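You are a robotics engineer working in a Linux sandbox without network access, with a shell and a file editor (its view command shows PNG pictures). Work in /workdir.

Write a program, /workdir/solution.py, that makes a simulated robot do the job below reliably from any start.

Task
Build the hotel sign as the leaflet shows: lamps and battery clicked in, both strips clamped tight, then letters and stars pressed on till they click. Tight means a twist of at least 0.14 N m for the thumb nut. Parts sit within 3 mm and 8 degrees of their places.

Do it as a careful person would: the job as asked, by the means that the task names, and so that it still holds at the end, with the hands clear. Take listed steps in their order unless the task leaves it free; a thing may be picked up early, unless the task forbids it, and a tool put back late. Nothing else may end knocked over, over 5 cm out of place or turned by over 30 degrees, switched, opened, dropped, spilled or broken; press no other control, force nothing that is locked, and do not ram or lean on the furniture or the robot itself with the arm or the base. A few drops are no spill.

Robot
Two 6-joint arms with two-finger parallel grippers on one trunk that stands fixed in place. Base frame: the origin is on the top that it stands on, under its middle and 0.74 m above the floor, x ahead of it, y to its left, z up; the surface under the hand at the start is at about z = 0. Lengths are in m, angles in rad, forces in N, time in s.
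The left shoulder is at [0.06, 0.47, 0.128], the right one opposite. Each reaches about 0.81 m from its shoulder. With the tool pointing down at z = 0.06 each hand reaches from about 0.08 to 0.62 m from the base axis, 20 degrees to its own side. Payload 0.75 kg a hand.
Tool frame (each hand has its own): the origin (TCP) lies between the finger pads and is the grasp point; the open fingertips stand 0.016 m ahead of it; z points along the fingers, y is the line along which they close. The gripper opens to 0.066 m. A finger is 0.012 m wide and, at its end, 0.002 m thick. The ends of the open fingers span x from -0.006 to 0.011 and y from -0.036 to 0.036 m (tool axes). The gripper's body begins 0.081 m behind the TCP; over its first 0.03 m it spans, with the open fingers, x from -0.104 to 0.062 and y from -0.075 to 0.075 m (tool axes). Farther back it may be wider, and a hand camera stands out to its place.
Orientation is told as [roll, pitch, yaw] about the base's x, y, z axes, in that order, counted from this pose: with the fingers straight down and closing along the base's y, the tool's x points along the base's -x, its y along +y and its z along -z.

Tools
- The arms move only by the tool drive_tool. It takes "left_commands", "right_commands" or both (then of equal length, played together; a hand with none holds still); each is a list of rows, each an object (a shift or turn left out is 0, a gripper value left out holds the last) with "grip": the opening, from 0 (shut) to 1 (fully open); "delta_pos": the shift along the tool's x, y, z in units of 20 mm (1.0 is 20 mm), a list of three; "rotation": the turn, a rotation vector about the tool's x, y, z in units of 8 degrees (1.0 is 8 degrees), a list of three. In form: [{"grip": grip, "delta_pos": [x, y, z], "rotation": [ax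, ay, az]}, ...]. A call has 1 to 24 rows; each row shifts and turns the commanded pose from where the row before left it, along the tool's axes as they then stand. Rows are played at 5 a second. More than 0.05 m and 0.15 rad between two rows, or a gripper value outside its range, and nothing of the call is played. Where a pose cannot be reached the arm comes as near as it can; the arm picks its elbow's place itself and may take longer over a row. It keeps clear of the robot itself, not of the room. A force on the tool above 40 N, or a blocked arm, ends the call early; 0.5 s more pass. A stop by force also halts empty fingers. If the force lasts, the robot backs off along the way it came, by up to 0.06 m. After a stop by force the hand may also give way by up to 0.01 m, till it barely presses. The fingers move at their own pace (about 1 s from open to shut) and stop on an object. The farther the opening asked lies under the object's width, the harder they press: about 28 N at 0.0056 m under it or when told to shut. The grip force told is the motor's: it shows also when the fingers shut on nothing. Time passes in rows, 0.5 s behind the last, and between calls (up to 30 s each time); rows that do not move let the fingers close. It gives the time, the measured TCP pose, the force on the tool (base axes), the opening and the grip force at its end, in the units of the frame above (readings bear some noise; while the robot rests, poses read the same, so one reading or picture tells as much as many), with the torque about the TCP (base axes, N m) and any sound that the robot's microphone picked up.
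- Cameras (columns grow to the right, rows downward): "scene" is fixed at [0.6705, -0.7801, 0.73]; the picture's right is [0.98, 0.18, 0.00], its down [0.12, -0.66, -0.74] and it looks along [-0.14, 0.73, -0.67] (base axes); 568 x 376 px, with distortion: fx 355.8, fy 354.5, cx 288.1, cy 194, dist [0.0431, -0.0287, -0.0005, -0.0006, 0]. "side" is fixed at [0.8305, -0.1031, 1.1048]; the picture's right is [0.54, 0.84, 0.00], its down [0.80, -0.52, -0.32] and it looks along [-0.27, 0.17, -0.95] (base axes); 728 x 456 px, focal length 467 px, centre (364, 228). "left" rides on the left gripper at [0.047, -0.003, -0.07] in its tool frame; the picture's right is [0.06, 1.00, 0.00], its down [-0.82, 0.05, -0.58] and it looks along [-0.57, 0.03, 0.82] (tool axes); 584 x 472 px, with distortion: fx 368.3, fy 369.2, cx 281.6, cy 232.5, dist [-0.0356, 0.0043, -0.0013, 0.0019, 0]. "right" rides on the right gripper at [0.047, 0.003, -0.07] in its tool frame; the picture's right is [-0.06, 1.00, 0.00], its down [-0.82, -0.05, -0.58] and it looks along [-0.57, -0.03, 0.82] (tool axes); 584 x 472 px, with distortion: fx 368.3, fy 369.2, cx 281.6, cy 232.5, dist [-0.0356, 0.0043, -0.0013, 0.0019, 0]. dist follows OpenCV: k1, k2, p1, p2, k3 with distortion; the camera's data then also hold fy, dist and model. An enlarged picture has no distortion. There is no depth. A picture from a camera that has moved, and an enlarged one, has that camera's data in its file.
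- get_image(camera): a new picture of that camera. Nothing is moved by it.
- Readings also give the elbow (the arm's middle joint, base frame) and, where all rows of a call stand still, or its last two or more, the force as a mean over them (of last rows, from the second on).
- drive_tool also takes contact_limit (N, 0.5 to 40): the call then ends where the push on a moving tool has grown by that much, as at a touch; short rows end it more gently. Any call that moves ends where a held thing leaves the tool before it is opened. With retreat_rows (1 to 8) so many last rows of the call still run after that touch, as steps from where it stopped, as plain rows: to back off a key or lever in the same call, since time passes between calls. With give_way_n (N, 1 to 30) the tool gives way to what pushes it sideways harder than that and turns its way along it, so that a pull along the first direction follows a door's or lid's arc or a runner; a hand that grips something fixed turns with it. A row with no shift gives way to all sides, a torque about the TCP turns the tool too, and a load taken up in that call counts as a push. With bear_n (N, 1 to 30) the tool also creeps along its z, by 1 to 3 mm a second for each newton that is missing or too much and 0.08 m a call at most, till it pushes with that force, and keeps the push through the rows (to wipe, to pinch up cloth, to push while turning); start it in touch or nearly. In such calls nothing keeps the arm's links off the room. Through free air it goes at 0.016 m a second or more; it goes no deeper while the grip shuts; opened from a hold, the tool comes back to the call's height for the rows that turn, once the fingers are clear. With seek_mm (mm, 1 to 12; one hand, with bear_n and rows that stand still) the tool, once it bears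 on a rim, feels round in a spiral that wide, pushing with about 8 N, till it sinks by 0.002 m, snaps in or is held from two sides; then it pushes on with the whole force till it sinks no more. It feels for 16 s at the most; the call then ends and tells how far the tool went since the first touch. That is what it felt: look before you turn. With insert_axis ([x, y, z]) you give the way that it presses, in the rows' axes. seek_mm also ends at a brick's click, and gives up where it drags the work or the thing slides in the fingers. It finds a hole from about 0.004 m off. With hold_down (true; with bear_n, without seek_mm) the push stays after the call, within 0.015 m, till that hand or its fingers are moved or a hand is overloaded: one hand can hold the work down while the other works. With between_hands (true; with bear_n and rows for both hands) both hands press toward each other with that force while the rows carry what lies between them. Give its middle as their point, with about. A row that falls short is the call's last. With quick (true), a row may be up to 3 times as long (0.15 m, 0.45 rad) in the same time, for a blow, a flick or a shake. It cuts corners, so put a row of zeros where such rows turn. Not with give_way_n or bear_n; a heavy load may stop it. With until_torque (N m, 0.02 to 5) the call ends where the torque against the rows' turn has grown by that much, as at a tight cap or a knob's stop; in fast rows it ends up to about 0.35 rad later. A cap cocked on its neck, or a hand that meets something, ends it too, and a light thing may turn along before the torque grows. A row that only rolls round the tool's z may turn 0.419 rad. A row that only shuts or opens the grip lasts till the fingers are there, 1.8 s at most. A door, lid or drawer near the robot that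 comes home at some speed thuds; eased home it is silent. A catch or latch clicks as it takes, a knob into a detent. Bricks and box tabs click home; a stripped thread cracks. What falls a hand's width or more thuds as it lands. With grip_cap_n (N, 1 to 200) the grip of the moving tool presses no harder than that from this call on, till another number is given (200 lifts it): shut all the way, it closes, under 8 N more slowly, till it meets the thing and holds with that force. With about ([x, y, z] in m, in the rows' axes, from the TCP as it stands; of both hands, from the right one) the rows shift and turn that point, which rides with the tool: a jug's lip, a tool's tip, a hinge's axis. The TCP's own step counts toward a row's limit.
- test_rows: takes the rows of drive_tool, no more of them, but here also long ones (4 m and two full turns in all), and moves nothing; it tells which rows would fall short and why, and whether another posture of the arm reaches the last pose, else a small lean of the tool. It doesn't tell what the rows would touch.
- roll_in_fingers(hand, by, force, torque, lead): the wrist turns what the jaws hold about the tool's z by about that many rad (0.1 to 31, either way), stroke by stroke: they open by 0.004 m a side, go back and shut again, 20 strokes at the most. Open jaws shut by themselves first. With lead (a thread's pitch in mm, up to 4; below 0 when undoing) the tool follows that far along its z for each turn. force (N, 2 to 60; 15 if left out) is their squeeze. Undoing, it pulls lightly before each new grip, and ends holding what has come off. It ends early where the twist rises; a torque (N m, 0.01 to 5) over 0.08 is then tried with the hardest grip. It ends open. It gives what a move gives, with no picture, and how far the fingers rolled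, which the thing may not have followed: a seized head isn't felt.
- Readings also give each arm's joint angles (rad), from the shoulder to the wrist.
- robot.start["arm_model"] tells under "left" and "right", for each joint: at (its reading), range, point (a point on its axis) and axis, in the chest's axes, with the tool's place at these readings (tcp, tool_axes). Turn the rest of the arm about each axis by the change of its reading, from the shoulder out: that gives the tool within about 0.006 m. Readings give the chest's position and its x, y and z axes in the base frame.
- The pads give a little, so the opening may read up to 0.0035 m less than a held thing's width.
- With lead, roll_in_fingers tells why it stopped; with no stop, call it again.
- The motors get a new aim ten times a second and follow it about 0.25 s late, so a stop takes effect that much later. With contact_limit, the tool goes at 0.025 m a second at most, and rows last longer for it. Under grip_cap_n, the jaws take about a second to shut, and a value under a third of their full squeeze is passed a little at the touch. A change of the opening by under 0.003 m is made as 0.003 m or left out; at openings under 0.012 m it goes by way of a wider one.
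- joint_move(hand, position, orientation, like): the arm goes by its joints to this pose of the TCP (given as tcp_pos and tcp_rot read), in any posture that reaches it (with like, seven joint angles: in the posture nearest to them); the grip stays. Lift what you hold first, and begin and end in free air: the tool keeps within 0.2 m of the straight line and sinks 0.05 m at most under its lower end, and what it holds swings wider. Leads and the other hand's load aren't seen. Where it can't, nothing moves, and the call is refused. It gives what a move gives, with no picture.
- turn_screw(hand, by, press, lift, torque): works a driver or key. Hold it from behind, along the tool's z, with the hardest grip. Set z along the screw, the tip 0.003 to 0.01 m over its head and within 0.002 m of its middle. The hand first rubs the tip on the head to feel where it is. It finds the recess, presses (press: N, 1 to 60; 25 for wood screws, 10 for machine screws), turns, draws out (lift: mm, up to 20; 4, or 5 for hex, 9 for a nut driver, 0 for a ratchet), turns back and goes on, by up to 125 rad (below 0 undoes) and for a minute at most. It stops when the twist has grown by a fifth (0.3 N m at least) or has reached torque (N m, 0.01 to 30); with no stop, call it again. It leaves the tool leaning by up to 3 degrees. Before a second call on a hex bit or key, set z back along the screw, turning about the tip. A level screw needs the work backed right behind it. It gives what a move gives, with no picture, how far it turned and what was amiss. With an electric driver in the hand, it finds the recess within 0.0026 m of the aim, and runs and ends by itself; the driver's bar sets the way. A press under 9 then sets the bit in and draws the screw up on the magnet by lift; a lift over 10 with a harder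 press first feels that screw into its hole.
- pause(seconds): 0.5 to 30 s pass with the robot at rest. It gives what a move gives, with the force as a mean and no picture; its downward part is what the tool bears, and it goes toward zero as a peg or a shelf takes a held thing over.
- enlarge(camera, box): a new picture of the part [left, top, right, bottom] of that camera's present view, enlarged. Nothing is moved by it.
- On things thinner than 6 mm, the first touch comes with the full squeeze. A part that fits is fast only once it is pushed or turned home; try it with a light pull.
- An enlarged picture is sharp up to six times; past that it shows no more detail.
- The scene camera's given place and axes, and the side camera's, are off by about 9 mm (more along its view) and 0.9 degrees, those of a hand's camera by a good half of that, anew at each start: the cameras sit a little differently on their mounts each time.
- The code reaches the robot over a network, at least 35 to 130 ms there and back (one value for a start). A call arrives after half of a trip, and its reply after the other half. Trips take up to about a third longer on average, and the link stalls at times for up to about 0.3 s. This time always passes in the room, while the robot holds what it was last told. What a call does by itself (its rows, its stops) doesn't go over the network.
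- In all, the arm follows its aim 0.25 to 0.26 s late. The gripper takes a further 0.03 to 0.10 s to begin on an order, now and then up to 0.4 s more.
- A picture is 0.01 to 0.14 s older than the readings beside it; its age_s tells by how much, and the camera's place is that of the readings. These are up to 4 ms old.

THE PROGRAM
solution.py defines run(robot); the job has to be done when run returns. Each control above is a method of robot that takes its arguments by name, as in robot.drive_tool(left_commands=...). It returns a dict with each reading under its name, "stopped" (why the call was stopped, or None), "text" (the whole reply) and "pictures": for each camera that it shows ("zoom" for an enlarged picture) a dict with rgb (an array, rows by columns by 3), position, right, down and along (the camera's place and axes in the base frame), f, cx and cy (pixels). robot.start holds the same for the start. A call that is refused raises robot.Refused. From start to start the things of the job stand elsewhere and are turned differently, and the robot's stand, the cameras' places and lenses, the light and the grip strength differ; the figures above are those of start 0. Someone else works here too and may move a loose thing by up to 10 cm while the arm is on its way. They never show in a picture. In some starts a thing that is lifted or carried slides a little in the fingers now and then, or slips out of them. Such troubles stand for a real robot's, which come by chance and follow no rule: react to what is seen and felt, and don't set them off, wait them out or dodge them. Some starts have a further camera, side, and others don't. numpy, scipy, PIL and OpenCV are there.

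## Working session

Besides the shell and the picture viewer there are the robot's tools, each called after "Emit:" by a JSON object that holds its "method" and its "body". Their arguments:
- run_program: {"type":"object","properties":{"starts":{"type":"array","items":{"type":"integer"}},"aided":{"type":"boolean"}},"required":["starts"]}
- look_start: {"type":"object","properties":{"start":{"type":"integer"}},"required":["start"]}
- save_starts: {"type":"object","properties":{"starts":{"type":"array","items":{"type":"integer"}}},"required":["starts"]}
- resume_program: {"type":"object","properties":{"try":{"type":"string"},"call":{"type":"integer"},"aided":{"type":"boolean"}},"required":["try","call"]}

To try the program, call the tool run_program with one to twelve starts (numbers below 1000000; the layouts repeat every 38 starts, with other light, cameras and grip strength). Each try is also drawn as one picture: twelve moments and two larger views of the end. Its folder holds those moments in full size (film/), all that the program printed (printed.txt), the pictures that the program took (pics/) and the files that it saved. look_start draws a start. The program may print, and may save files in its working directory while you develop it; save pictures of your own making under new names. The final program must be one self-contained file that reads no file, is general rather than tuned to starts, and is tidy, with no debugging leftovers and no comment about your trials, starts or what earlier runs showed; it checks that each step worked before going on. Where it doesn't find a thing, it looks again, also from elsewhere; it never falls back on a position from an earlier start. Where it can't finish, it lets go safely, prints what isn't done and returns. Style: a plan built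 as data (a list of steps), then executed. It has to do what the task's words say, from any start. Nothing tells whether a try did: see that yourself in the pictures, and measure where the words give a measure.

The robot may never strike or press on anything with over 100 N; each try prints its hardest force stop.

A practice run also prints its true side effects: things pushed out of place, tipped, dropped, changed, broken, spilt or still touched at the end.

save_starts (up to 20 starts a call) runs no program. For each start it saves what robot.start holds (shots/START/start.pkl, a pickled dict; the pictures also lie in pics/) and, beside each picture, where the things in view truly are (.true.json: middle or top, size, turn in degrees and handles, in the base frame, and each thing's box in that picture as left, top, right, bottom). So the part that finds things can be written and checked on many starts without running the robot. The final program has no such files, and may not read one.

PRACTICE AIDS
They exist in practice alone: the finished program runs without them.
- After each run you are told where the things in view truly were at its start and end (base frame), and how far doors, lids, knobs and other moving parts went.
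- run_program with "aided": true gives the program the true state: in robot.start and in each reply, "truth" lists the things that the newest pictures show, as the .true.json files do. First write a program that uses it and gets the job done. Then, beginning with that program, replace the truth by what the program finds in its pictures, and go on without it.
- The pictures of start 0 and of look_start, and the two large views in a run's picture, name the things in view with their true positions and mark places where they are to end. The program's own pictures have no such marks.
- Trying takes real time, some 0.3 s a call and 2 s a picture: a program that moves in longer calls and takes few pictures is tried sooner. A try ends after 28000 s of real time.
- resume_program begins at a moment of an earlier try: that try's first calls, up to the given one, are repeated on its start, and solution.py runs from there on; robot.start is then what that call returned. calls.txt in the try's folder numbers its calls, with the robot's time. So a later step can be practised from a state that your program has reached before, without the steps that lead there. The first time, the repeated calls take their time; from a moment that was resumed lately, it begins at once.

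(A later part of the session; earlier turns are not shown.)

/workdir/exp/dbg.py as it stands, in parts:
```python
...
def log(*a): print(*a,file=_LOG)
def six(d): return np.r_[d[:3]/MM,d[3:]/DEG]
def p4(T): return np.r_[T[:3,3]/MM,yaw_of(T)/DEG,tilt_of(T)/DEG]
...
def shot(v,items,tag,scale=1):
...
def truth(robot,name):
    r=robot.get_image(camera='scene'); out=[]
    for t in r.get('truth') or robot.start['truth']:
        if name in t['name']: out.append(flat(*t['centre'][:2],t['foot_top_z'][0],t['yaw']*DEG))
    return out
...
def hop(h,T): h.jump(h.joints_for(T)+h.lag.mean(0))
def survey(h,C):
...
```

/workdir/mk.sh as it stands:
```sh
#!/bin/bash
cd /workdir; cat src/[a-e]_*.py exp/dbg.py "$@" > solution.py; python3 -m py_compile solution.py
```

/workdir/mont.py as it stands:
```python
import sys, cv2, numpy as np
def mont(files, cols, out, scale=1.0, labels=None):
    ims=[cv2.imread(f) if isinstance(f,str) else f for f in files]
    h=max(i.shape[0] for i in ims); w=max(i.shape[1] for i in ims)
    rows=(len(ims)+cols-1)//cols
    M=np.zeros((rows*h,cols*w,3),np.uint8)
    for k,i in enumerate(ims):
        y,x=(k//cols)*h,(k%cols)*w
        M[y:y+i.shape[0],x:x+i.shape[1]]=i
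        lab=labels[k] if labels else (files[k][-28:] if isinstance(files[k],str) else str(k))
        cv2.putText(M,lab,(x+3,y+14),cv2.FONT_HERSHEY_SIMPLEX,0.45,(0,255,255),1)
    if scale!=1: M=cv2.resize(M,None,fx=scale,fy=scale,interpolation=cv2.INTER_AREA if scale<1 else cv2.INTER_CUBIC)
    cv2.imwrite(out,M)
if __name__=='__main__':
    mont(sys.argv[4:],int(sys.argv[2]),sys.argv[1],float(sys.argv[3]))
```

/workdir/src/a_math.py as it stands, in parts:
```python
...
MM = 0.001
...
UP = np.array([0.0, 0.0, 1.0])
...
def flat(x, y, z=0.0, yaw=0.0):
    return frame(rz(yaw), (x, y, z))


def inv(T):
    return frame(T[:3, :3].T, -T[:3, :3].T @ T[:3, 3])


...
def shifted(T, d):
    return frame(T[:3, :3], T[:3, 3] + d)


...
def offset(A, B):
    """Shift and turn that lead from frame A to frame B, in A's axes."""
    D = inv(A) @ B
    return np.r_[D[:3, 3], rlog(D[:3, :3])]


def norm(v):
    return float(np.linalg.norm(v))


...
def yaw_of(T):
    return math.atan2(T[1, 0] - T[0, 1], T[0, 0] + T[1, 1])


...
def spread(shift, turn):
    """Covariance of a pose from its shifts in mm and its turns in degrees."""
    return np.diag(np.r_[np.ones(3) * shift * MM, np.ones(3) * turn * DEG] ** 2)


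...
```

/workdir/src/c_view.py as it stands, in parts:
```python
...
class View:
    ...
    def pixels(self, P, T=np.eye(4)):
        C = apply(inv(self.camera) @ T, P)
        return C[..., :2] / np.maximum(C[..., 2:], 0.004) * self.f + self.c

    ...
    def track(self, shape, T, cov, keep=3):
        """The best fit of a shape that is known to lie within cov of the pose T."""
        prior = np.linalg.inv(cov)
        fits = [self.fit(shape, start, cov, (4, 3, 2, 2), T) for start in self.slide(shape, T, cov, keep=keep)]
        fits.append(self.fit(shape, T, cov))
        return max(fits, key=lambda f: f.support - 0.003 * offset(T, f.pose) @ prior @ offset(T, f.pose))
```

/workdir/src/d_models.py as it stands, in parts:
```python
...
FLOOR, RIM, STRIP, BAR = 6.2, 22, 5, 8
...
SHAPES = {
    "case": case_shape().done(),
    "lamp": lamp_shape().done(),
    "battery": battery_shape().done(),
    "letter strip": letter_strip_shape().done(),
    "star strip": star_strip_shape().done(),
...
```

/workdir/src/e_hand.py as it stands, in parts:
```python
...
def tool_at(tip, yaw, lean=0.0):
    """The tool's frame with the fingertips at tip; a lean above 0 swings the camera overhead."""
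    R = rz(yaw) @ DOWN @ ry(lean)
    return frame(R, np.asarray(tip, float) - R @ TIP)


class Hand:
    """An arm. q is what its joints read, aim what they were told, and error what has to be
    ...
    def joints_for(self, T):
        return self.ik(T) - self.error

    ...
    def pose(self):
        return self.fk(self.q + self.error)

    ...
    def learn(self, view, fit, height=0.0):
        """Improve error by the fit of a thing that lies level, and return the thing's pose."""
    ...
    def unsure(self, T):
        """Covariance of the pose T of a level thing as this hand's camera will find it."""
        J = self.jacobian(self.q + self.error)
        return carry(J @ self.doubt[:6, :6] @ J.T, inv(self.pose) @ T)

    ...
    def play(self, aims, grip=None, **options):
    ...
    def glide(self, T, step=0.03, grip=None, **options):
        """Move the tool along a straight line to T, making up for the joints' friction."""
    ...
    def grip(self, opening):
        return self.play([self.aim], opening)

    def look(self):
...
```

```bash
cd /workdir && cat runs/009_start3/log.txt; python3 mont.py tmp/m.png 4 0.8 runs/009_start3/v*.png
```

```text
0.9296947150144934 0.9553000199046887
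r jump t 1.7 tip [ 400.8 -146.4  142. ] dq [-143  114   26    0 -174 -900] lag [-4 -1 -4 -1 -3 -4] F [1.3, 2.1, 3.1] w 0.066 0.0  
  case sup 0.88 raw [ 414.6 -126.1    1.4 -105.3    3. ] -> [ 422.  -129.9    0.  -103.8    0.1] sur 1.3 err [ 1.2 -0.   0.4 -2.9 -0.8 -0. ] sd [0.8 0.9 1.4 0.3 0.7 3. ]
  shot 1 case
r jump t 3.6 tip [ 424.6 -158.9  111.2] dq [ -64   50   18   46  -52 -942] lag [-4 -6  1  5 -8 -4] F [0.0, 0.7, 4.2] w 0.066 0.1  
  case sup 0.89 raw [ 422.6 -130.7    0.1 -103.9    0.7] -> [ 422.9 -130.6   -0.1 -103.9    0.3] sur 2.4 err [ 1.4 -0.1  0.5 -3.4 -1.   0.3] sd [0.8 0.9 1.4 0.3 0.6 2.5]
  shot 2 case
r jump t 6.1 tip [ 395.5 -127.6  108.6] dq [  71    5    0   12   -4 1867] lag [ 4 -6 -8  1  3  8] F [-4.2, -4.8, -1.2] w 0.066 0.2  
  case sup 0.93 raw [ 422.5 -128.9   -0.5 -104.     0.2] -> [ 423.3 -130.5    0.  -104.8    0.1] sur 1.1 err [ 1.3 -0.3  0.8 -3.4 -1.2  1. ] sd [0.8 0.9 1.4 0.2 0.6 2.2]
  shot 3 case
r jump t 7.9 tip [ 357.6 -190.2   68.8] dq [ -35 -322  643    6 -553 -947] lag [ -5 -36   6   0 -11  -7] F [5.9, 6.4, 0.1] w 0.066 0.0  
  case sup 0.90 raw [ 421.8 -131.8   -0.7 -104.6    0.4] -> [ 425.5 -128.5   -0.1 -104.9    0.2] sur 2.4 err [ 1.3  0.6 -0.7 -3.3 -0.4  1.3] sd [0.9 0.6 0.9 0.3 0.4 1.1]
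  shot 4 case
r jump t 9.8 tip [ 425.4 -129.4   77.4] dq [   4  414 -690   -8  510 -547] lag [  0  -3 -18   3   7  -7] F [-8.1, -6.9, -2.6] w 0.066 0.0  
r play t 11.1 tip [ 425.6 -128.8   77.5] dq [ 0  2 -4  2  2 -9] lag [  0  -5 -14   1   5   2] F [-4.6, -4.3, -1.1] w 0.045 0.1  
r play t 12.1 tip [ 426.6 -127.8   40.7] dq [  0  52  37   0 -73   5] lag [ 0 -9  7  2 -7  0] F [1.7, 1.3, 3.2] w 0.045 0.0  
  case sup 0.85 raw [ 426.4 -129.2    0.2 -105.1    0.2] -> [ 425.3 -128.8   -0.  -105.2    0. ] sur 0.3 err [ 1.5  0.5 -0.6 -3.4 -0.4  1.6] sd [0.8 0.5 0.9 0.2 0.4 0.7]
  shot 5 case
r play t 13.4 tip [ 424.7 -127.8   11.1] dq [  1  35  41   2 -74  -3] lag [-6 -7  5  5 -8 -8] F [1.8, 2.8, 3.2] w 0.045 0.1  
  case sup 0.84 raw [ 425.6 -128.9   -0.  -105.3    0.1] -> [ 425.1 -129.    -0.  -105.2    0.1] sur 0.4 err [ 1.5  0.5 -0.5 -3.4 -0.4  1.5] sd [0.8 0.5 0.9 0.1 0.4 0.7]
  shot 6 case
r play t 15.0 tip [ 424.4 -128.8    8.9] dq [-1  5 -2  5  0 -7] lag [-3 -9  1  1 -3 -1] F [-2.6, -2.4, 5.9] w 0.0258 28.8  
  case sup 0.82 raw [ 424.5 -129.4   -0.6 -105.2    0.1] -> [ 424.5 -129.4   -0.6 -105.2    0.1] sur 0.4 err [ 1.5  0.5 -0.5 -3.4 -0.4  1.5] sd [0.8 0.5 0.9 0.1 0.4 0.7]
  shot 7 case
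r play t 16.0 tip [ 421.7 -130.1   12.7] dq [  2   4 -20   3  38   3] lag [  1 -61 -13   0   0  -4] F [-2.0, -2.4, -11.5] w 0.0258 29.1  
  case sup 0.82 raw [ 421.5 -130.8    3.8 -105.3    1. ] -> [ 421.5 -130.8    3.8 -105.3    1. ] sur 0.4 err [ 1.5  0.5 -0.5 -3.4 -0.4  1.5] sd [0.8 0.5 0.9 0.1 0.4 0.7]
  shot 8 case
r play t 17.1 tip [ 421.1 -131.2   18.6] dq [  1   3 -23  -2  35  -3] lag [  1 -74 -15  -3   1  -4] F [0.7, -0.1, -13.2] w 0.0258 28.9  
  case sup 0.81 raw [ 421.2 -131.6    9.5 -105.     1.7] -> [ 421.2 -131.6    9.5 -105.     1.7] sur 0.4 err [ 1.5  0.5 -0.5 -3.4 -0.4  1.5] sd [0.8 0.5 0.9 0.1 0.4 0.7]
  shot 9 case
[ 421. -130.    6. -105.    0.]
r play t 19.9 tip [429.5 -64.9  19.4] dq [  83  192 -354   -3  150 -689] lag [  7 -19 -24   5   8 -10] F [-10.9, -14.7, -6.4] w 0.0258 29.1  
  case sup 0.84 raw [429.9 -65.7   2.8 -60.8   0.9] -> [429.9 -65.7   2.8 -60.8   0.9] sur 0.4 err [ 1.5  0.5 -0.5 -3.4 -0.4  1.5] sd [0.8 0.5 0.9 0.1 0.4 0.7]
  shot 10 case
r play t 21.0 tip [430.5 -63.8  16. ] dq [  2  -6  24   0 -35   0] lag [  8   5  -4   5 -15  -9] F [1.1, -0.7, 16.6] w 0.0259 29.1  
  case sup 0.84 raw [431.  -65.3  -0.  -60.5   0.1] -> [431.  -65.3  -0.  -60.5   0.1] sur 0.4 err [ 1.5  0.5 -0.5 -3.4 -0.4  1.5] sd [0.8 0.5 0.9 0.1 0.4 0.7]
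  shot 11 case
r play t 22.3 tip [427.7 -61.3   8. ] dq [  8  21 -12   2   0  -7] lag [ 2 -9 -5  3 -6  0] F [-4.2, -5.0, 1.1] w 0.0448 0.0  
r play t 23.7 tip [427.9 -61.1  84.5] dq [   0  -42 -179    0  222    0] lag [  2 -47 -22   3  12   0] F [-1.0, -0.6, -4.0] w 0.0448 0.1  
  case sup 0.90 raw [430.8 -65.3   0.6 -60.5   0.2] -> [431.4 -65.1   0.  -60.5   0.1] sur 0.4 err [ 1.5  0.6 -0.6 -3.5 -0.5  1.6] sd [0.9 0.5 0.9 0.2 0.4 0.7]
  shot 12 case
[430. -63.   0. -61.   0.]
[[ -3.  -46.7 -17.   -3.   -8.5  -5.9]
 [  3.5 -13.1   1.    4.    6.2  -0.1]]
```

View /workdir/tmp/m.png

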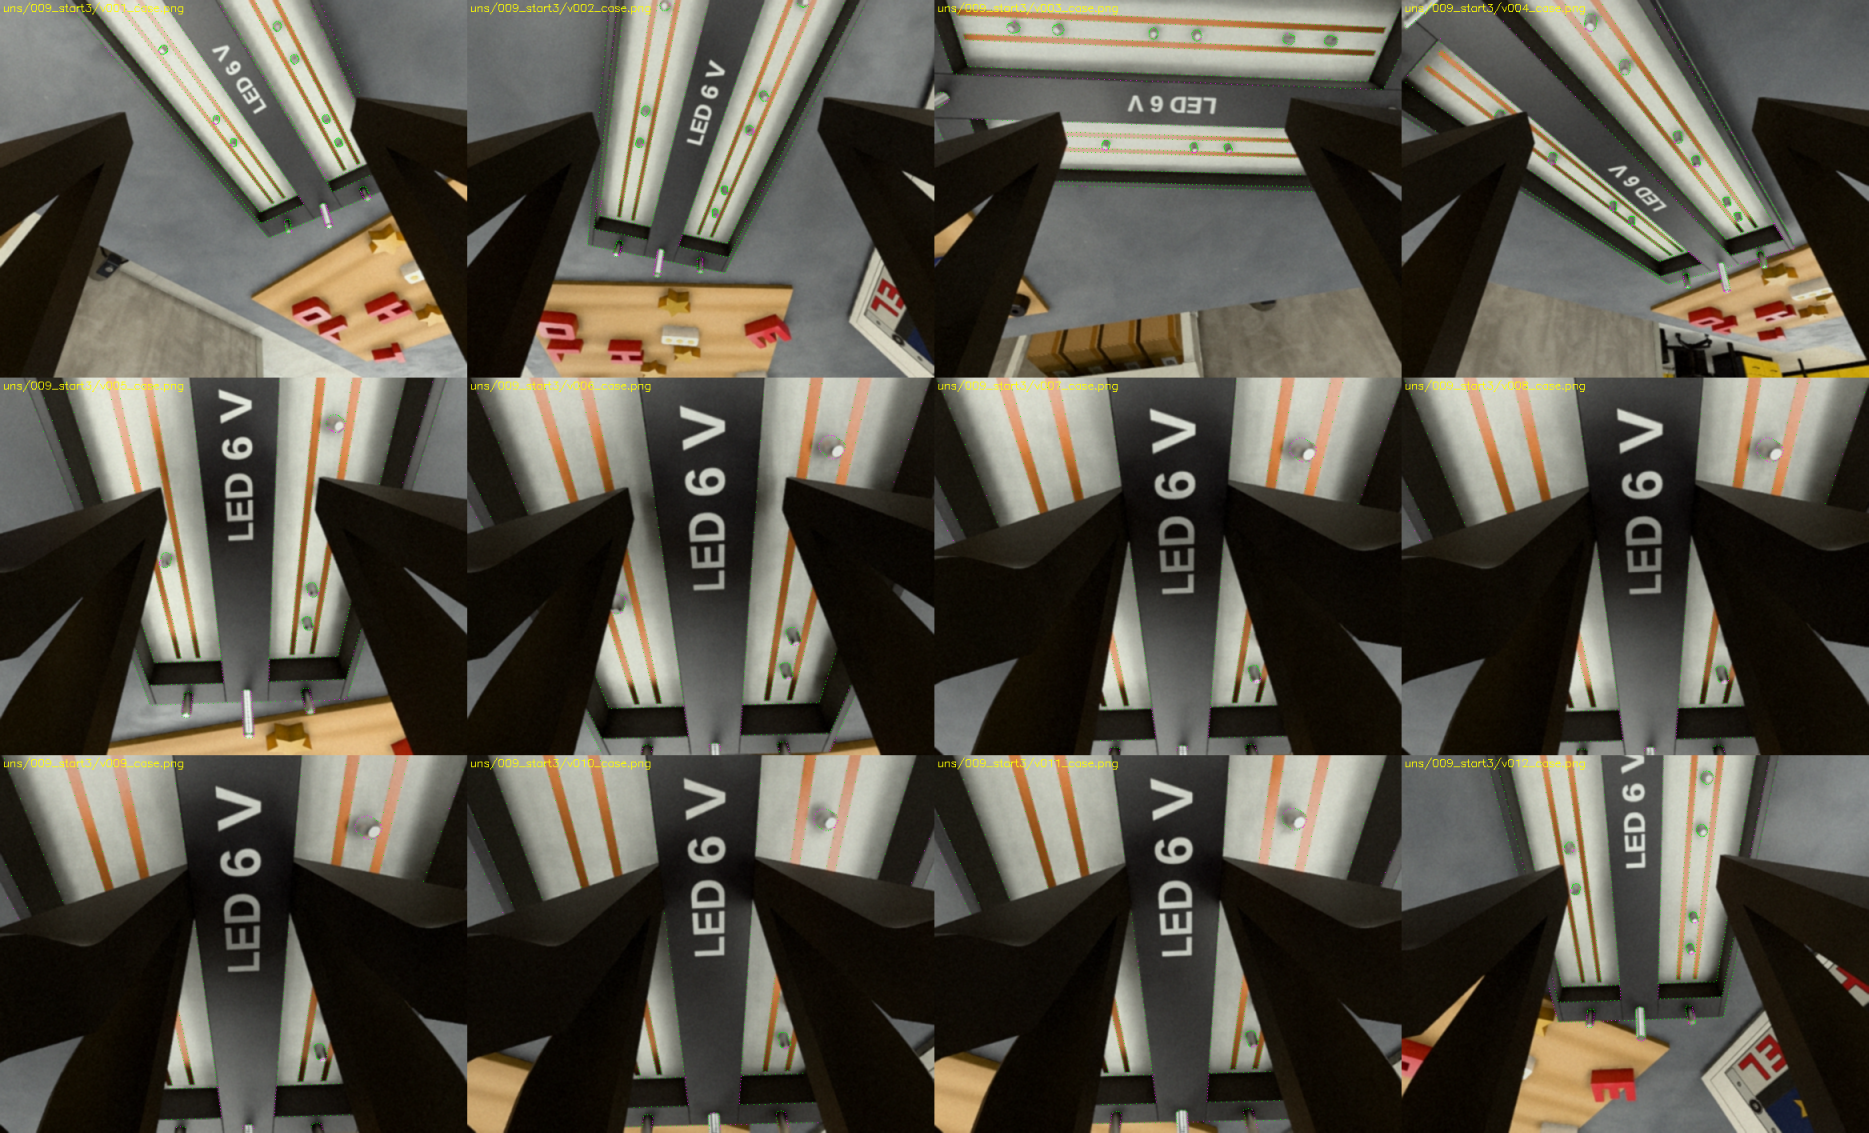

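```bash
cd /workdir && cat >> exp/dbg.py <<'E'
def see(h,name,T,cov,tag=None,v=None):
    v=v or h.look(); f=v.track(SHAPES[name],T,cov); log(' ',name,'sup %.2f'%f.support,f.count,p4(f.pose),'sd',six(np.sqrt(np.diag(f.cov))))
    shot(v,[(SHAPES[name],f.pose)],tag or name); return f.pose
def level(T): return flat(*T[:3,3],yaw_of(T))
def pick(h,name,T,G,opening):
    hop(h,shifted(T@G,UP*0.07)); h.grip(opening)
    T=see(h,name,T,spread((4,4,2),(2,2,4)))
    h.glide(shifted(level(T)@G,UP*0.028)); T=see(h,name,T,spread((2,2,1),(1,1,2)))
    T=level(T); h.glide(T@G); h.grip(0); K=inv(h.pose)@T
    h.glide(shifted(h.pose,UP*0.06)); T=see(h,name,h.pose@K,spread(1.5,3),'held'); K=inv(h.pose)@T
    log('  in hand',six(offset(inv(G),K))); return K
def cover(v,shape,T):
    P=np.vstack([shape.point]); cv2.fillConvexPoly(v.free,cv2.convexHull(np.round(v.pixels(P,T)).astype(np.int32)),0); v.free=cv2.erode(v.free,np.ones((5,5)))
def both(h,name,K,C,place,tag='both',base='case',learn=True,cov=spread(1,2)):
    v=h.look(); f=v.track(SHAPES[name],h.pose@K,cov); K=inv(h.pose)@f.pose
    free=v.free.copy(); cover(v,SHAPES[name],f.pose)
    g=v.track(SHAPES[base],C,spread((2,2,0.5),(0.3,0.3,1))+h.unsure(C))
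    C=h.learn(v,g,round(C[2,3],3) if base!='case' else 0) if learn else g.pose
    d=offset(C@place,h.pose@K)
    log('  both sup %.2f %.2f'%(f.support,g.support),'rel',six(d),'K',six(offset(np.eye(4),K))[:3],'case',p4(C))
    v.free=free; shot(v,[(SHAPES[name],h.pose@K),(SHAPES[base],C)],tag); return K,C,d
E
cat > exp/e4.py <<'E'
def run(robot):
    L=Hand(robot,'left')
    C=truth(robot,'case')[0]; lamps=truth(robot,'lamp'); log([p4(t) for t in lamps])
    C=survey(L,C)
    T=min((t for t in lamps if abs(t[2,3]-0.006)<0.001 or True),key=lambda t:norm(t[:3,3]-L.shoulder))
    place=flat(0.076,-0.035,FLOOR*MM)
    G=tool_at((0,0,0.003),0)
    T=min((T,T@flat(0,0,0,math.pi)),key=lambda t:abs(L.joints_for(t@G)[5]))
    place=min((place,place@flat(0,0,0,math.pi)),key=lambda t:abs(L.joints_for(C@t@G)[5]))
    K=pick(L,'lamp',T,G,0.034)
    hop(L,shifted(C@place,UP*0.06)@inv(K))
    for off in ((0,3),(0,2),(0,-2),(2,0),(-2,0),(0,1.2),(0,0)):
        log('OFF',off)
        P=lambda z:C@place@flat(off[0]*MM,off[1]*MM,z*MM)@inv(K)
        L.glide(P(24)); L.glide(P(16)); K,C,d=both(L,'lamp',K,C,place)
        L.glide(P(10)); K,C,d=both(L,'lamp',K,C,place)
        L.glide(P(3)); L.play([L.aim+L.joints_for(P(0))-L.joints_for(P(3))]); K,C,d=both(L,'lamp',K,C,place,learn=False)
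        if d[2]<0.002: break
        L.glide(shifted(L.pose,UP*0.012))
    for i in range(8):
        L.play([L.aim+L.joints_for(shifted(L.pose,-UP*0.004))-L.q]); K,C,d=both(L,'lamp',K,C,place,learn=False)
        if 'click' in L.reply['text']: log(L.reply['text']); break
    L.grip(0.024); L.glide(shifted(L.pose,UP*0.04)); see(L,'lamp',C@place,spread(2,3))
E
./mk.sh exp/e4.py
```

```text
(no output)
```

Emit:
{"method": "run_program", "body": {"starts": [37], "aided": true}}

```text
start 37: the program ran to its end; ended at 68 s after 102 calls; force stops 0; side effects: none; picture: runs/010_start37/film.png
truly, at the start (base frame, m): light box case middle [0.471, 0.017, 0.024], turned 102.0 degrees; letter strip middle [0.53, -0.293, 0.022], turned 180.0 degrees; star strip middle [0.53, -0.375, 0.022], turned 180.0 degrees; clamp bar middle [0.393, -0.227, 0.016], turned -104.0 degrees; clamp bar middle [0.46, -0.177, 0.02], turned 90.0 degrees; lamp module middle [0.386, 0.241, 0.013], turned -53.0 degrees; lamp module middle [0.341, 0.373, 0.007], turned 104.0 degrees; lamp module middle [0.465, 0.369, 0.013], turned 4.0 degrees; lamp module middle [0.502, 0.46, 0.013], turned 78.0 degrees; battery pack middle [0.585, -0.205, 0.014], turned 90.0 degrees; thumb nut middle [0.65, -0.23, 0.013], turned 90.0 degrees; thumb nut middle [0.65, -0.178, 0.013], turned 90.0 degrees; h-shaped letter middle [0.567, 0.345, 0.013], turned 90.0 degrees; o-shaped letter middle [0.646, 0.232, 0.013], turned -127.0 degrees; t-shaped letter middle [0.642, 0.425, 0.013], turned 90.0 degrees; e-shaped letter middle [0.553, 0.227, 0.013], turned 90.0 degrees
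truly, at the end (base frame, m): light box case middle [0.471, 0.017, 0.024], turned 102.0 degrees; letter strip middle [0.53, -0.293, 0.022], turned 180.0 degrees; star strip middle [0.53, -0.375, 0.022], turned 180.0 degrees; clamp bar middle [0.393, -0.227, 0.016], turned -104.0 degrees; clamp bar middle [0.46, -0.177, 0.02], turned 90.0 degrees; lamp module middle [0.386, 0.241, 0.013], turned -53.0 degrees; lamp module middle [0.505, 0.098, 0.015], turned 103.0 degrees; lamp module middle [0.465, 0.369, 0.013], turned 4.0 degrees; lamp module middle [0.502, 0.46, 0.013], turned 78.0 degrees; battery pack middle [0.585, -0.205, 0.014], turned 90.0 degrees; thumb nut middle [0.65, -0.23, 0.013], turned 90.0 degrees; thumb nut middle [0.65, -0.178, 0.013], turned 90.0 degrees; h-shaped letter middle [0.567, 0.345, 0.013], turned 90.0 degrees; o-shaped letter middle [0.646, 0.232, 0.013], turned -127.0 degrees; t-shaped letter middle [0.642, 0.425, 0.013], turned 90.0 degrees; e-shaped letter middle [0.553, 0.227, 0.013], turned 90.0 degrees
```

```bash
cd /workdir; cut -c1-200 runs/010_start37/log.txt | grep -v "shot"; python3 mont.py tmp/m.png 5 0.66 runs/010_start37/v00[5-9]*.png runs/010_start37/v01[0-3]*.png $(ls runs/010_start37/v*.png | tail -6)
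```

```text
[array([ 393., -227.,    0., -104.,    0.]), array([ 460., -177.,   16.,   90.,    0.]), array([386., 241.,   6., -53.,   0.]), array([341., 373.,   0., 104.,   0.]), array([465., 369.,   6.,   4.,   
l jump t 2.1 tip [430.4  62.6 139.3] dq [-451  921 -976    0   26  371] lag [ -1   2 -27   0  11   9] F [-12.0, 13.7, -4.8] w 0.066 0.1  
  case sup 0.87 raw [474.6  20.1  -0.4 103.5   1.7] -> [471.5  18.2  -0.  103.9   0. ] sur 0.4 err [ 0.7 -0.  -0.1 -1.7  0.2 -0. ] sd [0.9 0.8 1.5 0.3 0.8 3. ]
l jump t 3.8 tip [422.3  38.3 113.1] dq [ -46   57  -18   29  -45 -921] lag [-2 -4 -3  2 -1 -4] F [1.5, -2.3, 4.1] w 0.066 0.0  
  case sup 0.89 raw [471.3  16.7  -0.1 103.8   0.1] -> [472.1  18.4  -0.  104.4   0. ] sur 0.4 err [ 0.7 -0.1  0.  -1.6  0.2 -0.6] sd [0.9 0.8 1.5 0.2 0.8 2.4]
l jump t 6.1 tip [455.1  68.6 107.9] dq [  65   12   -5    2    4 1870] lag [  5 -12  -5  -2  -3   7] F [-12.4, 13.1, -3.8] w 0.066 0.0  
  case sup 0.89 raw [473.8  19.7  -0.3 104.5   0.4] -> [472.   17.4   0.  103.5   0.2] sur 1.2 err [ 0.5 -0.1  0.1 -1.5  0.   0.2] sd [0.9 0.8 1.6 0.2 0.8 1.9]
l jump t 8.1 tip [412.4  84.5  61.1] dq [ -29 -382  857   -1 -705 -943] lag [ -1 -48   4  -3  -6  -3] F [8.6, -9.6, -0.4] w 0.066 0.0  
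  case sup 0.85 raw [471.6  17.5  -0.7 103.3   0.2] -> [471.7  16.9  -0.  102.9   0.1] sur 0.5 err [ 0.5 -0.  -0.3 -1.5  0.4  0.7] sd [0.9 0.3 0.6 0.3 0.4 1.3]
l jump t 9.9 tip [344.3 370.6  73.4] dq [ 482 -547  718   -1   65  963] lag [  3 -33   5   1   3   1] F [6.2, -3.0, -1.3] w 0.066 0.1  
l play t 11.1 tip [343.9 371.4  74. ] dq [ 2 -3  1  0  2  1] lag [  1 -30   4   1   1   0] F [7.0, -3.2, -2.7] w 0.034 0.1  
  lamp sup 0.97 173 [341.9 373.4   3.2 -75.1   1.3] sd [0.1 0.2 0.4 0.9 0.6 0.2]
l play t 12.1 tip [342.5 372.2  37.3] dq [  -5   62   71    2 -137  -17] lag [ 1  3  1  0 -6 -4] F [0.4, -1.3, 3.3] w 0.034 0.0  
  lamp sup 0.97 174 [341.1 373.8   2.2 -75.    0.9] sd [0.1 0.1 0.3 0.6 0.4 0.2]
l play t 13.2 tip [342.1 372.6   6.1] dq [  -2   71   41   -3 -111   -6] lag [ 0  1  3  3 -4 -5] F [0.5, -1.0, 3.5] w 0.034 0.2  
l play t 14.3 tip [341.4 373.5   4.8] dq [ 2  3  2  0 -1  0] lag [-2 -2  1  3 -3 -5] F [2.1, -0.6, 6.5] w 0.0172 32.9  
l play t 15.5 tip [339.9 373.3  66.4] dq [  -2 -146  -75    0  206   -7] lag [  0 -28 -24   3  14   2] F [1.2, 0.6, -4.5] w 0.0172 32.5  
  lamp sup 0.80 141 [340.6 373.2  64.4 -74.8   0.3] sd [0.1 0.1 0.2 0.7 0.4 0.2]
  in hand [ 1.1  0.   0.5 -0.5  0.3  0. ]
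l jump t 18.0 tip [489.8 101.7  74.3] dq [ -377   934 -1488    11   548  -340] lag [ -3  -5 -15  -1   4  -1] F [-13.4, 11.8, -3.2] w 0.0172 32.7  
OFF (0, 3)
l play t 19.0 tip [491.8  99.9  28.1] dq [  1  46  67  -3 -98   0] lag [  2 -13  12  -2  -7   5] F [2.0, -2.2, 2.8] w 0.0172 32.9  
l play t 19.7 tip [491.3 101.7  18.3] dq [  0   0  33   5 -30   5] lag [  2 -49   0   0  -1  -1] F [12.9, -12.0, -0.2] w 0.0172 32.9  
  both sup 0.75 0.89 rel [-2.8  3.5  9.4 -0.1  1.2  0.2] K [ 3.1  0.  17.9] case [471.7  16.6   0.  102.7   0.1]
l play t 20.8 tip [492.   99.2  18.2] dq [ -2  -2   3  -6 -14   1] lag [  3 -48  17  -8 -13   6] F [12.2, -11.0, 3.0] w 0.0172 33.0  
  both sup 0.75 0.89 rel [-0.9  3.5  8.4 -0.   0.6 -0. ] K [ 3.1  0.  17.9] case [471.7  16.2   0.3 102.6   0.1]
l play t 21.8 tip [492.4  99.3  16.7] dq [  0 -15  30  -3 -32  -3] lag [  3 -29  -1  -7  -5   6] F [10.9, -9.7, 6.7] w 0.0172 32.8  
l play t 22.6 tip [492.4  99.4  16.9] dq [ 0 -5  9  0 -8  0] lag [  3 -22  -4  -7  -5   6] F [9.6, -8.9, 9.0] w 0.0172 33.3  
  both sup 0.76 0.90 rel [ 0.3  3.8  8.7  0.5 -0.4  0. ] K [ 3.1  0.  17.8] case [471.6  17.6  -0.5 102.6   0.3]
l play t 23.6 tip [490.6 100.4  24.6] dq [ -3   0 -25  -1  36  -2] lag [  3 -42 -13  -5   2   4] F [-3.9, 2.6, -2.6] w 0.0172 32.7  
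OFF (0, 2)
l play t 24.3 tip [489.4 101.5  25.8] dq [ 2  0 -4 -5 12  0] lag [  2 -36 -31  -2  17   3] F [-3.6, 1.9, -4.1] w 0.0172 33.5  
l play t 25.1 tip [491.1 100.3  22. ] dq [  0   3   7   1 -19   0] lag [ 1 -6 -5  5  3  3] F [1.5, -1.8, 2.9] w 0.0172 33.5  
  both sup 0.69 0.89 rel [-0.9  2.5 13.6  0.2 -0.3  0. ] K [ 3.   0.2 18.1] case [471.8  16.5  -0.1 102.6   0.1]
l play t 26.1 tip [491.7 100.6  17.4] dq [-2 11 -6  6 -1 -4] lag [ -2  -5 -21  -1  13  -1] F [-13.8, 11.3, -0.3] w 0.0172 33.3  
  both sup 0.74 0.88 rel [-1.4  3.1  8.3 -0.2  0.3  0.1] K [ 3.   0.1 18. ] case [471.8  16.6   0.1 102.6   0.1]
l play t 27.1 tip [491.5  99.9  17.1] dq [ -3  -6  10   1 -12  -6] lag [ -2 -30  11  -1 -17   3] F [8.8, -8.2, 8.5] w 0.0172 32.9  
l play t 27.8 tip [492.1  99.6  17.1] dq [ 0 -1  2  1 -5 -1] lag [ -2 -26  14  -2 -20   4] F [6.4, -4.7, 7.8] w 0.0172 32.6  
  both sup 0.76 0.89 rel [-0.6  3.8  8.5  0.4  0.2  0.1] K [ 3.1  0.  17.9] case [471.8  16.8   0.1 102.7   0.1]
l play t 28.8 tip [490.1  99.6  25.5] dq [ -5   0 -28   0  38  -3] lag [  0 -39 -14  -1   2   4] F [-2.8, 2.8, -3.5] w 0.0172 33.0  
OFF (0, -2)
l play t 29.6 tip [485.6 100.9  19.4] dq [ -2  -4  28  -4 -11  -2] lag [ -1 -52  -3  -8  -1   0] F [15.7, -13.0, -1.2] w 0.0172 32.8  
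l play t 30.3 tip [485.4 100.5  17.1] dq [  0  -7  21  -2 -22   0] lag [  0 -45  -8  -7   0   2] F [13.7, -11.5, 0.8] w 0.0172 32.6  
  both sup 0.77 0.89 rel [-3.3 -2.2  8.3 -0.3  0.7  0.2] K [ 3.1  0.1 17.8] case [471.6  16.3   0.1 102.6   0.1]
l play t 31.4 tip [487.3  97.7  18. ] dq [ -2  -1  -2  -5 -13   0] lag [ -1 -44 -16  -4   0   2] F [4.7, -4.0, -2.2] w 0.0172 33.1  
  both sup 0.75 0.90 rel [ 0.1 -1.6  9.5 -0.1 -0.2  0. ] K [ 3.1  0.1 17.8] case [471.7  16.5   0.1 102.6   0.1]
l play t 32.4 tip [487.4  96.5  17.4] dq [ -6  -6  13   7 -19  -5] lag [ 3  6 -3 -2  2  3] F [10.6, -9.8, 13.6] w 0.0172 33.3  
l play t 33.1 tip [487.6  96.6  16.8] dq [ 0 -1  4  1 -5 -2] lag [ 3  9 -2 -3 -1  5] F [8.4, -7.5, 15.3] w 0.0172 32.9  
  both sup 0.74 0.89 rel [ 0.4 -1.6  8.2  0.7  0.9  0.1] K [ 3.3  0.1 17.7] case [471.9  16.    0.1 102.6   0. ]
l play t 34.3 tip [485.5  98.1  22.4] dq [ -2   0 -20   0  33  -3] lag [  3 -51 -20  -2   5   5] F [-0.2, -0.9, -5.1] w 0.0172 33.5  
OFF (2, 0)
l play t 35.1 tip [488.9  96.9  28.9] dq [  9  -4 -14 -18   3  10] lag [  3 -44 -26  -6  12   6] F [-1.0, -0.1, -4.0] w 0.0172 32.6  
l play t 35.8 tip [489.3  96.5  25.3] dq [  1   0  12  -3 -17   4] lag [ 2 -2 -5 -4  0  4] F [-0.7, 0.9, 1.3] w 0.0172 32.8  
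  both sup 0.66 0.89 rel [ 0.6 -0.  16.  -0.5 -0.1  0.2] K [ 3.3  0.1 17.8] case [471.9  16.1   0.  102.5   0. ]
l play t 36.9 tip [489.4  97.3  18.1] dq [-3 12 -2  4 -6 -3] lag [ -2 -10   5   4 -11   1] F [2.5, -1.5, 3.9] w 0.0172 33.4  
  both sup 0.69 0.90 rel [ 0.6  1.  10.7 -0.2  0.1  0. ] K [ 3.3  0.2 17.8] case [471.8  16.1  -0.3 102.5   0. ]
l play t 38.0 tip [490.9  97.3  17.3] dq [ -2   0   4   5 -10  -3] lag [ -2  -4   9   0 -17   1] F [6.4, -4.2, 14.0] w 0.0172 33.0  
l play t 38.9 tip [491.3  97.   17.3] dq [ 0 -2  4  0 -6 -2] lag [ -2   1  10   0 -19   3] F [5.7, -3.1, 17.5] w 0.0172 32.9  
  both sup 0.71 0.89 rel [0.6 2.4 8.3 0.5 0.7 0.1] K [ 3.4  0.2 17.7] case [472.   15.9   0.9 102.5   0.1]
l play t 40.1 tip [489.9  98.2  25.1] dq [ -3  -3 -20   1  32  -2] lag [ -2 -49 -24   0   6   2] F [-0.1, -0.2, -5.4] w 0.0172 33.1  
OFF (-2, 0)
l play t 40.9 tip [487.6 100.8  29.8] dq [  6 -33  47 -14 -24   9] lag [  4 -46 -14  -6   3   4] F [13.5, -12.5, -0.9] w 0.0172 32.6  
l play t 41.7 tip [487.5 100.5  24.2] dq [ 1  9  2 -4 -7  2] lag [  3 -11  -2  -2  -9   3] F [-11.2, 8.8, -0.8] w 0.0172 33.1  
  both sup 0.71 0.89 rel [-3.5 -0.7 15.  -0.8  0.3 -0.1] K [ 3.4  0.1 17.6] case [471.6  16.3   0.2 102.5   0.1]
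l play t 42.7 tip [491.7 100.1  22.6] dq [ -3   2   0  12 -20  -4] lag [ -1 -51  18  -2 -18  -1] F [5.2, -4.4, -1.2] w 0.0172 33.2  
  both sup 0.73 0.89 rel [-2.   3.6 14.5 -0.3 -0.2  0. ] K [ 3.4  0.1 17.7] case [471.6  16.2  -0.1 102.5   0. ]
l play t 43.7 tip [492.7  98.8  17.8] dq [ -5  -5  28   5 -41  -7] lag [ -3 -43  12   1  -8  -1] F [11.2, -8.1, 3.7] w 0.0172 33.3  
l play t 44.5 tip [493.3  98.3  17.2] dq [ 0  0  2  0 -6  0] lag [ -3 -41  15   1 -10   0] F [10.1, -7.3, 2.4] w 0.0172 32.8  
  both sup 0.75 0.89 rel [-0.2  4.1  8.8  0.9 -0.3 -0.2] K [ 3.5 -0.  17.5] case [472.4  15.9   0.2 102.5   0. ]
l play t 45.5 tip [493.3  97.4  26.9] dq [ -5  -5 -24   3  28  -1] lag [ -1 -49 -20   0  10   0] F [1.0, 0.0, -4.1] w 0.0172 33.1  
OFF (0, 1.2)
l play t 46.2 tip [491.1  97.2  33. ] dq [  0   0 -21  -7  32  -3] lag [  6 -50 -17  -9   7  -1] F [0.1, -0.1, -4.7] w 0.0172 33.1  
l play t 47.0 tip [491.8  97.1  25.1] dq [  2   0  27  -4 -35   0] lag [ 4 -5 -9 -7  6  0] F [1.8, -2.8, 2.3] w 0.0172 32.8  
  both sup 0.66 0.88 rel [ 1.3  1.8 16.1  0.1 -0.5  0.1] K [ 3.5  0.1 17.6] case [471.9  16.4   0.1 102.5   0.1]
l play t 48.0 tip [492.   96.8  21.3] dq [ -2   2   6   4 -14  -3] lag [ 1 -5 -3 -1  4  0] F [1.9, -0.9, 3.0] w 0.0172 32.6  
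  both sup 0.70 0.89 rel [ 0.9  2.7 12.2  0.8 -0.5  0.1] K [ 3.4  0.1 17.7] case [471.7  16.2   0.1 102.4   0. ]
l play t 49.0 tip [490.7  98.2  16.9] dq [ 0  9 -4 -5  5 -2] lag [ 4 -2 -3 -7 -1  9] F [-6.4, 6.0, 4.6] w 0.0172 33.1  
l play t 49.8 tip [490.7  98.2  16.9] dq [0 0 0 0 0 0] lag [ 4  1  2 -7 -9  9] F [0.0, -1.5, 9.6] w 0.0172 33.5  
  both sup 0.67 0.89 rel [-0.4  1.8  8.5  0.2  0.2  0.1] K [ 3.5  0.1 17.5] case [471.9  16.6   0.1 102.6   0.1]
l play t 51.0 tip [487.4  99.3  23.5] dq [ -2 -10  -5  -6  22  -1] lag [  4 -48 -35  -1  17  -1] F [0.2, -1.0, -5.8] w 0.0172 33.1  
OFF (0, 0)
l play t 51.8 tip [486.7 100.5  29.4] dq [ 1 -9 -3  0 14  0] lag [  3 -46 -32   1  10   0] F [0.0, -0.7, -4.8] w 0.0172 33.3  
l play t 52.5 tip [489.5 100.3  23.4] dq [  2   2  17   2 -32   3] lag [  2   1 -17  -1   8   1] F [0.6, -1.8, 2.1] w 0.0172 32.4  
  both sup 0.62 0.88 rel [-3.   1.4 15.   0.  -0.1  0.1] K [ 3.5  0.1 17.6] case [471.6  16.1  -0.1 102.6   0.1]
l play t 53.5 tip [490.  100.4  18. ] dq [ -2   9   1   1 -10  -2] lag [ -4  -1 -30   0   5  -2] F [-10.8, 10.9, -0.2] w 0.0172 33.0  
  both sup 0.68 0.88 rel [-2.4  2.2 10.5  0.3 -0.   0. ] K [ 3.5  0.2 17.6] case [471.6  16.3  -0.2 102.5   0.1]
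l play t 54.5 tip [490.4  98.6  17.1] dq [ -2   3   0  -4 -10  -4] lag [-3  8 -4 -6  0  1] F [7.9, -4.3, 14.7] w 0.0172 32.8  
l play t 55.2 tip [490.8  98.4  17.2] dq [ 0  0  0  0 -2  0] lag [-3 11  1 -6 -6  2] F [0.4, 1.8, 15.8] w 0.0172 32.7  
  both sup 0.69 0.88 rel [-0.9  2.2  8.4  0.1  0.7  0.2] K [ 3.6  0.1 17.4] case [472.   15.9   0.3 102.6   0.1]
l play t 56.5 tip [490.9  95.6  29. ] dq [ -4   0 -41  -3  40  -2] lag [ -1 -56  -3  -1   1   1] F [-1.3, 1.0, -4.2] w 0.0172 32.4  
l play t 57.3 tip [491.5  95.   30.2] dq [ 0 -2  0  0 -3  2] lag [ -1 -51   5  -1  -7   0] F [11.3, -11.0, -0.2] w 0.0172 33.0  
  both sup 0.59 0.86 rel [ 2.7  2.1 20.7 -0.5  0.5 -0.8] K [ 3.7 -0.2 17.3] case [471.9  16.1   1.4 102.7   0.2]
l play t 58.5 tip [492.4  94.3  29.4] dq [-3  1  1  0 -8 -2] lag [ -1 -48  10  -2  -8   0] F [12.2, -9.8, -0.3] w 0.0172 33.1  
  both sup 0.66 0.85 rel [ 3.6  2.8 20.  -0.   0.2 -1. ] K [ 3.7 -0.1 17.5] case [471.2  16.3   0.7 102.6   0.2]
l play t 59.5 tip [493.   93.8  27.4] dq [-2  4 -2  1 -7 -3] lag [ -1 -45  11  -2  -7   1] F [10.1, -8.3, 0.9] w 0.0172 33.3  
  both sup 0.72 0.85 rel [ 4.2  3.2 18.3 -0.3 -0.  -0.9] K [ 3.6 -0.2 17.5] case [471.5  16.    0.9 102.6   0.2]
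l play t 60.6 tip [492.   94.7  22.6] dq [ -2   1  14   1 -14  -3] lag [ -1 -42   3  -2  -5   1] F [10.1, -7.9, -0.5] w 0.0172 33.2  
  both sup 0.62 0.87 rel [ 3.2  2.5 14.   0.1  0.1 -0.9] K [ 3.6 -0.1 17.5] case [471.5  15.9   0.8 102.6   0.1]
l play t 61.6 tip [493.3  94.2  21.8] dq [ -2   1   2   3 -12  -2] lag [ -1 -38   5  -4  -4   2] F [9.0, -8.4, 0.2] w 0.0172 33.0  
  both sup 0.66 0.87 rel [ 3.8  3.  12.4 -0.1 -0.2 -0.4] K [ 3.6 -0.1 17.4] case [472.3  16.1   1.  102.6   0.2]
l play t 62.6 tip [492.5  95.   17.6] dq [ -2   1  11   0 -12  -2] lag [ -1 -34  -2  -4  -2   2] F [9.5, -7.7, 0.6] w 0.0172 32.8  
  both sup 0.69 0.89 rel [ 3.2  2.7  9.   0.1 -0.1 -0.2] K [ 3.7  0.1 17.3] case [472.   16.5   0.4 102.5   0.1]
l play t 63.7 tip [493.3  94.3  17.7] dq [-2  1 -2  0 -5 -3] lag [ -1 -31   4  -4  -7   3] F [9.4, -7.3, 4.9] w 0.0172 32.7  
  both sup 0.73 0.88 rel [ 3.9  3.3  8.9  0.1 -0.3 -0.1] K [ 3.7  0.  17.3] case [472.4  16.3   0.6 102.7   0.1]
l play t 64.7 tip [493.7  93.9  17.2] dq [-2  0  1  0 -6 -2] lag [ -1 -27   9  -4 -13   3] F [3.5, -2.6, 6.4] w 0.0172 33.0  
  both sup 0.73 0.88 rel [ 4.8  3.8  9.1  0.4 -0.4 -0.2] K [ 3.8 -0.  17.2] case [471.8  16.9   0.3 102.6   0. ]
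l play t 66.9 tip [494.   93.7  17.2] dq [-3  2 -3  2 -2 -4] lag [ -1 -27   9  -4 -11   3] F [-3.6, 4.2, -0.2] w 0.0241 0.3  
l play t 67.8 tip [494.4  93.4  56.8] dq [ -1 -21 -94   4 117  -3] lag [  0 -52 -11  -3   1  -2] F [0.2, 0.4, -3.9] w 0.0241 0.0  
  lamp sup 0.36 173 [484.9  98.4  -0.9 -77.2   2.5] sd [0.4 0.2 0.9 1.1 1.9 0.3]
```

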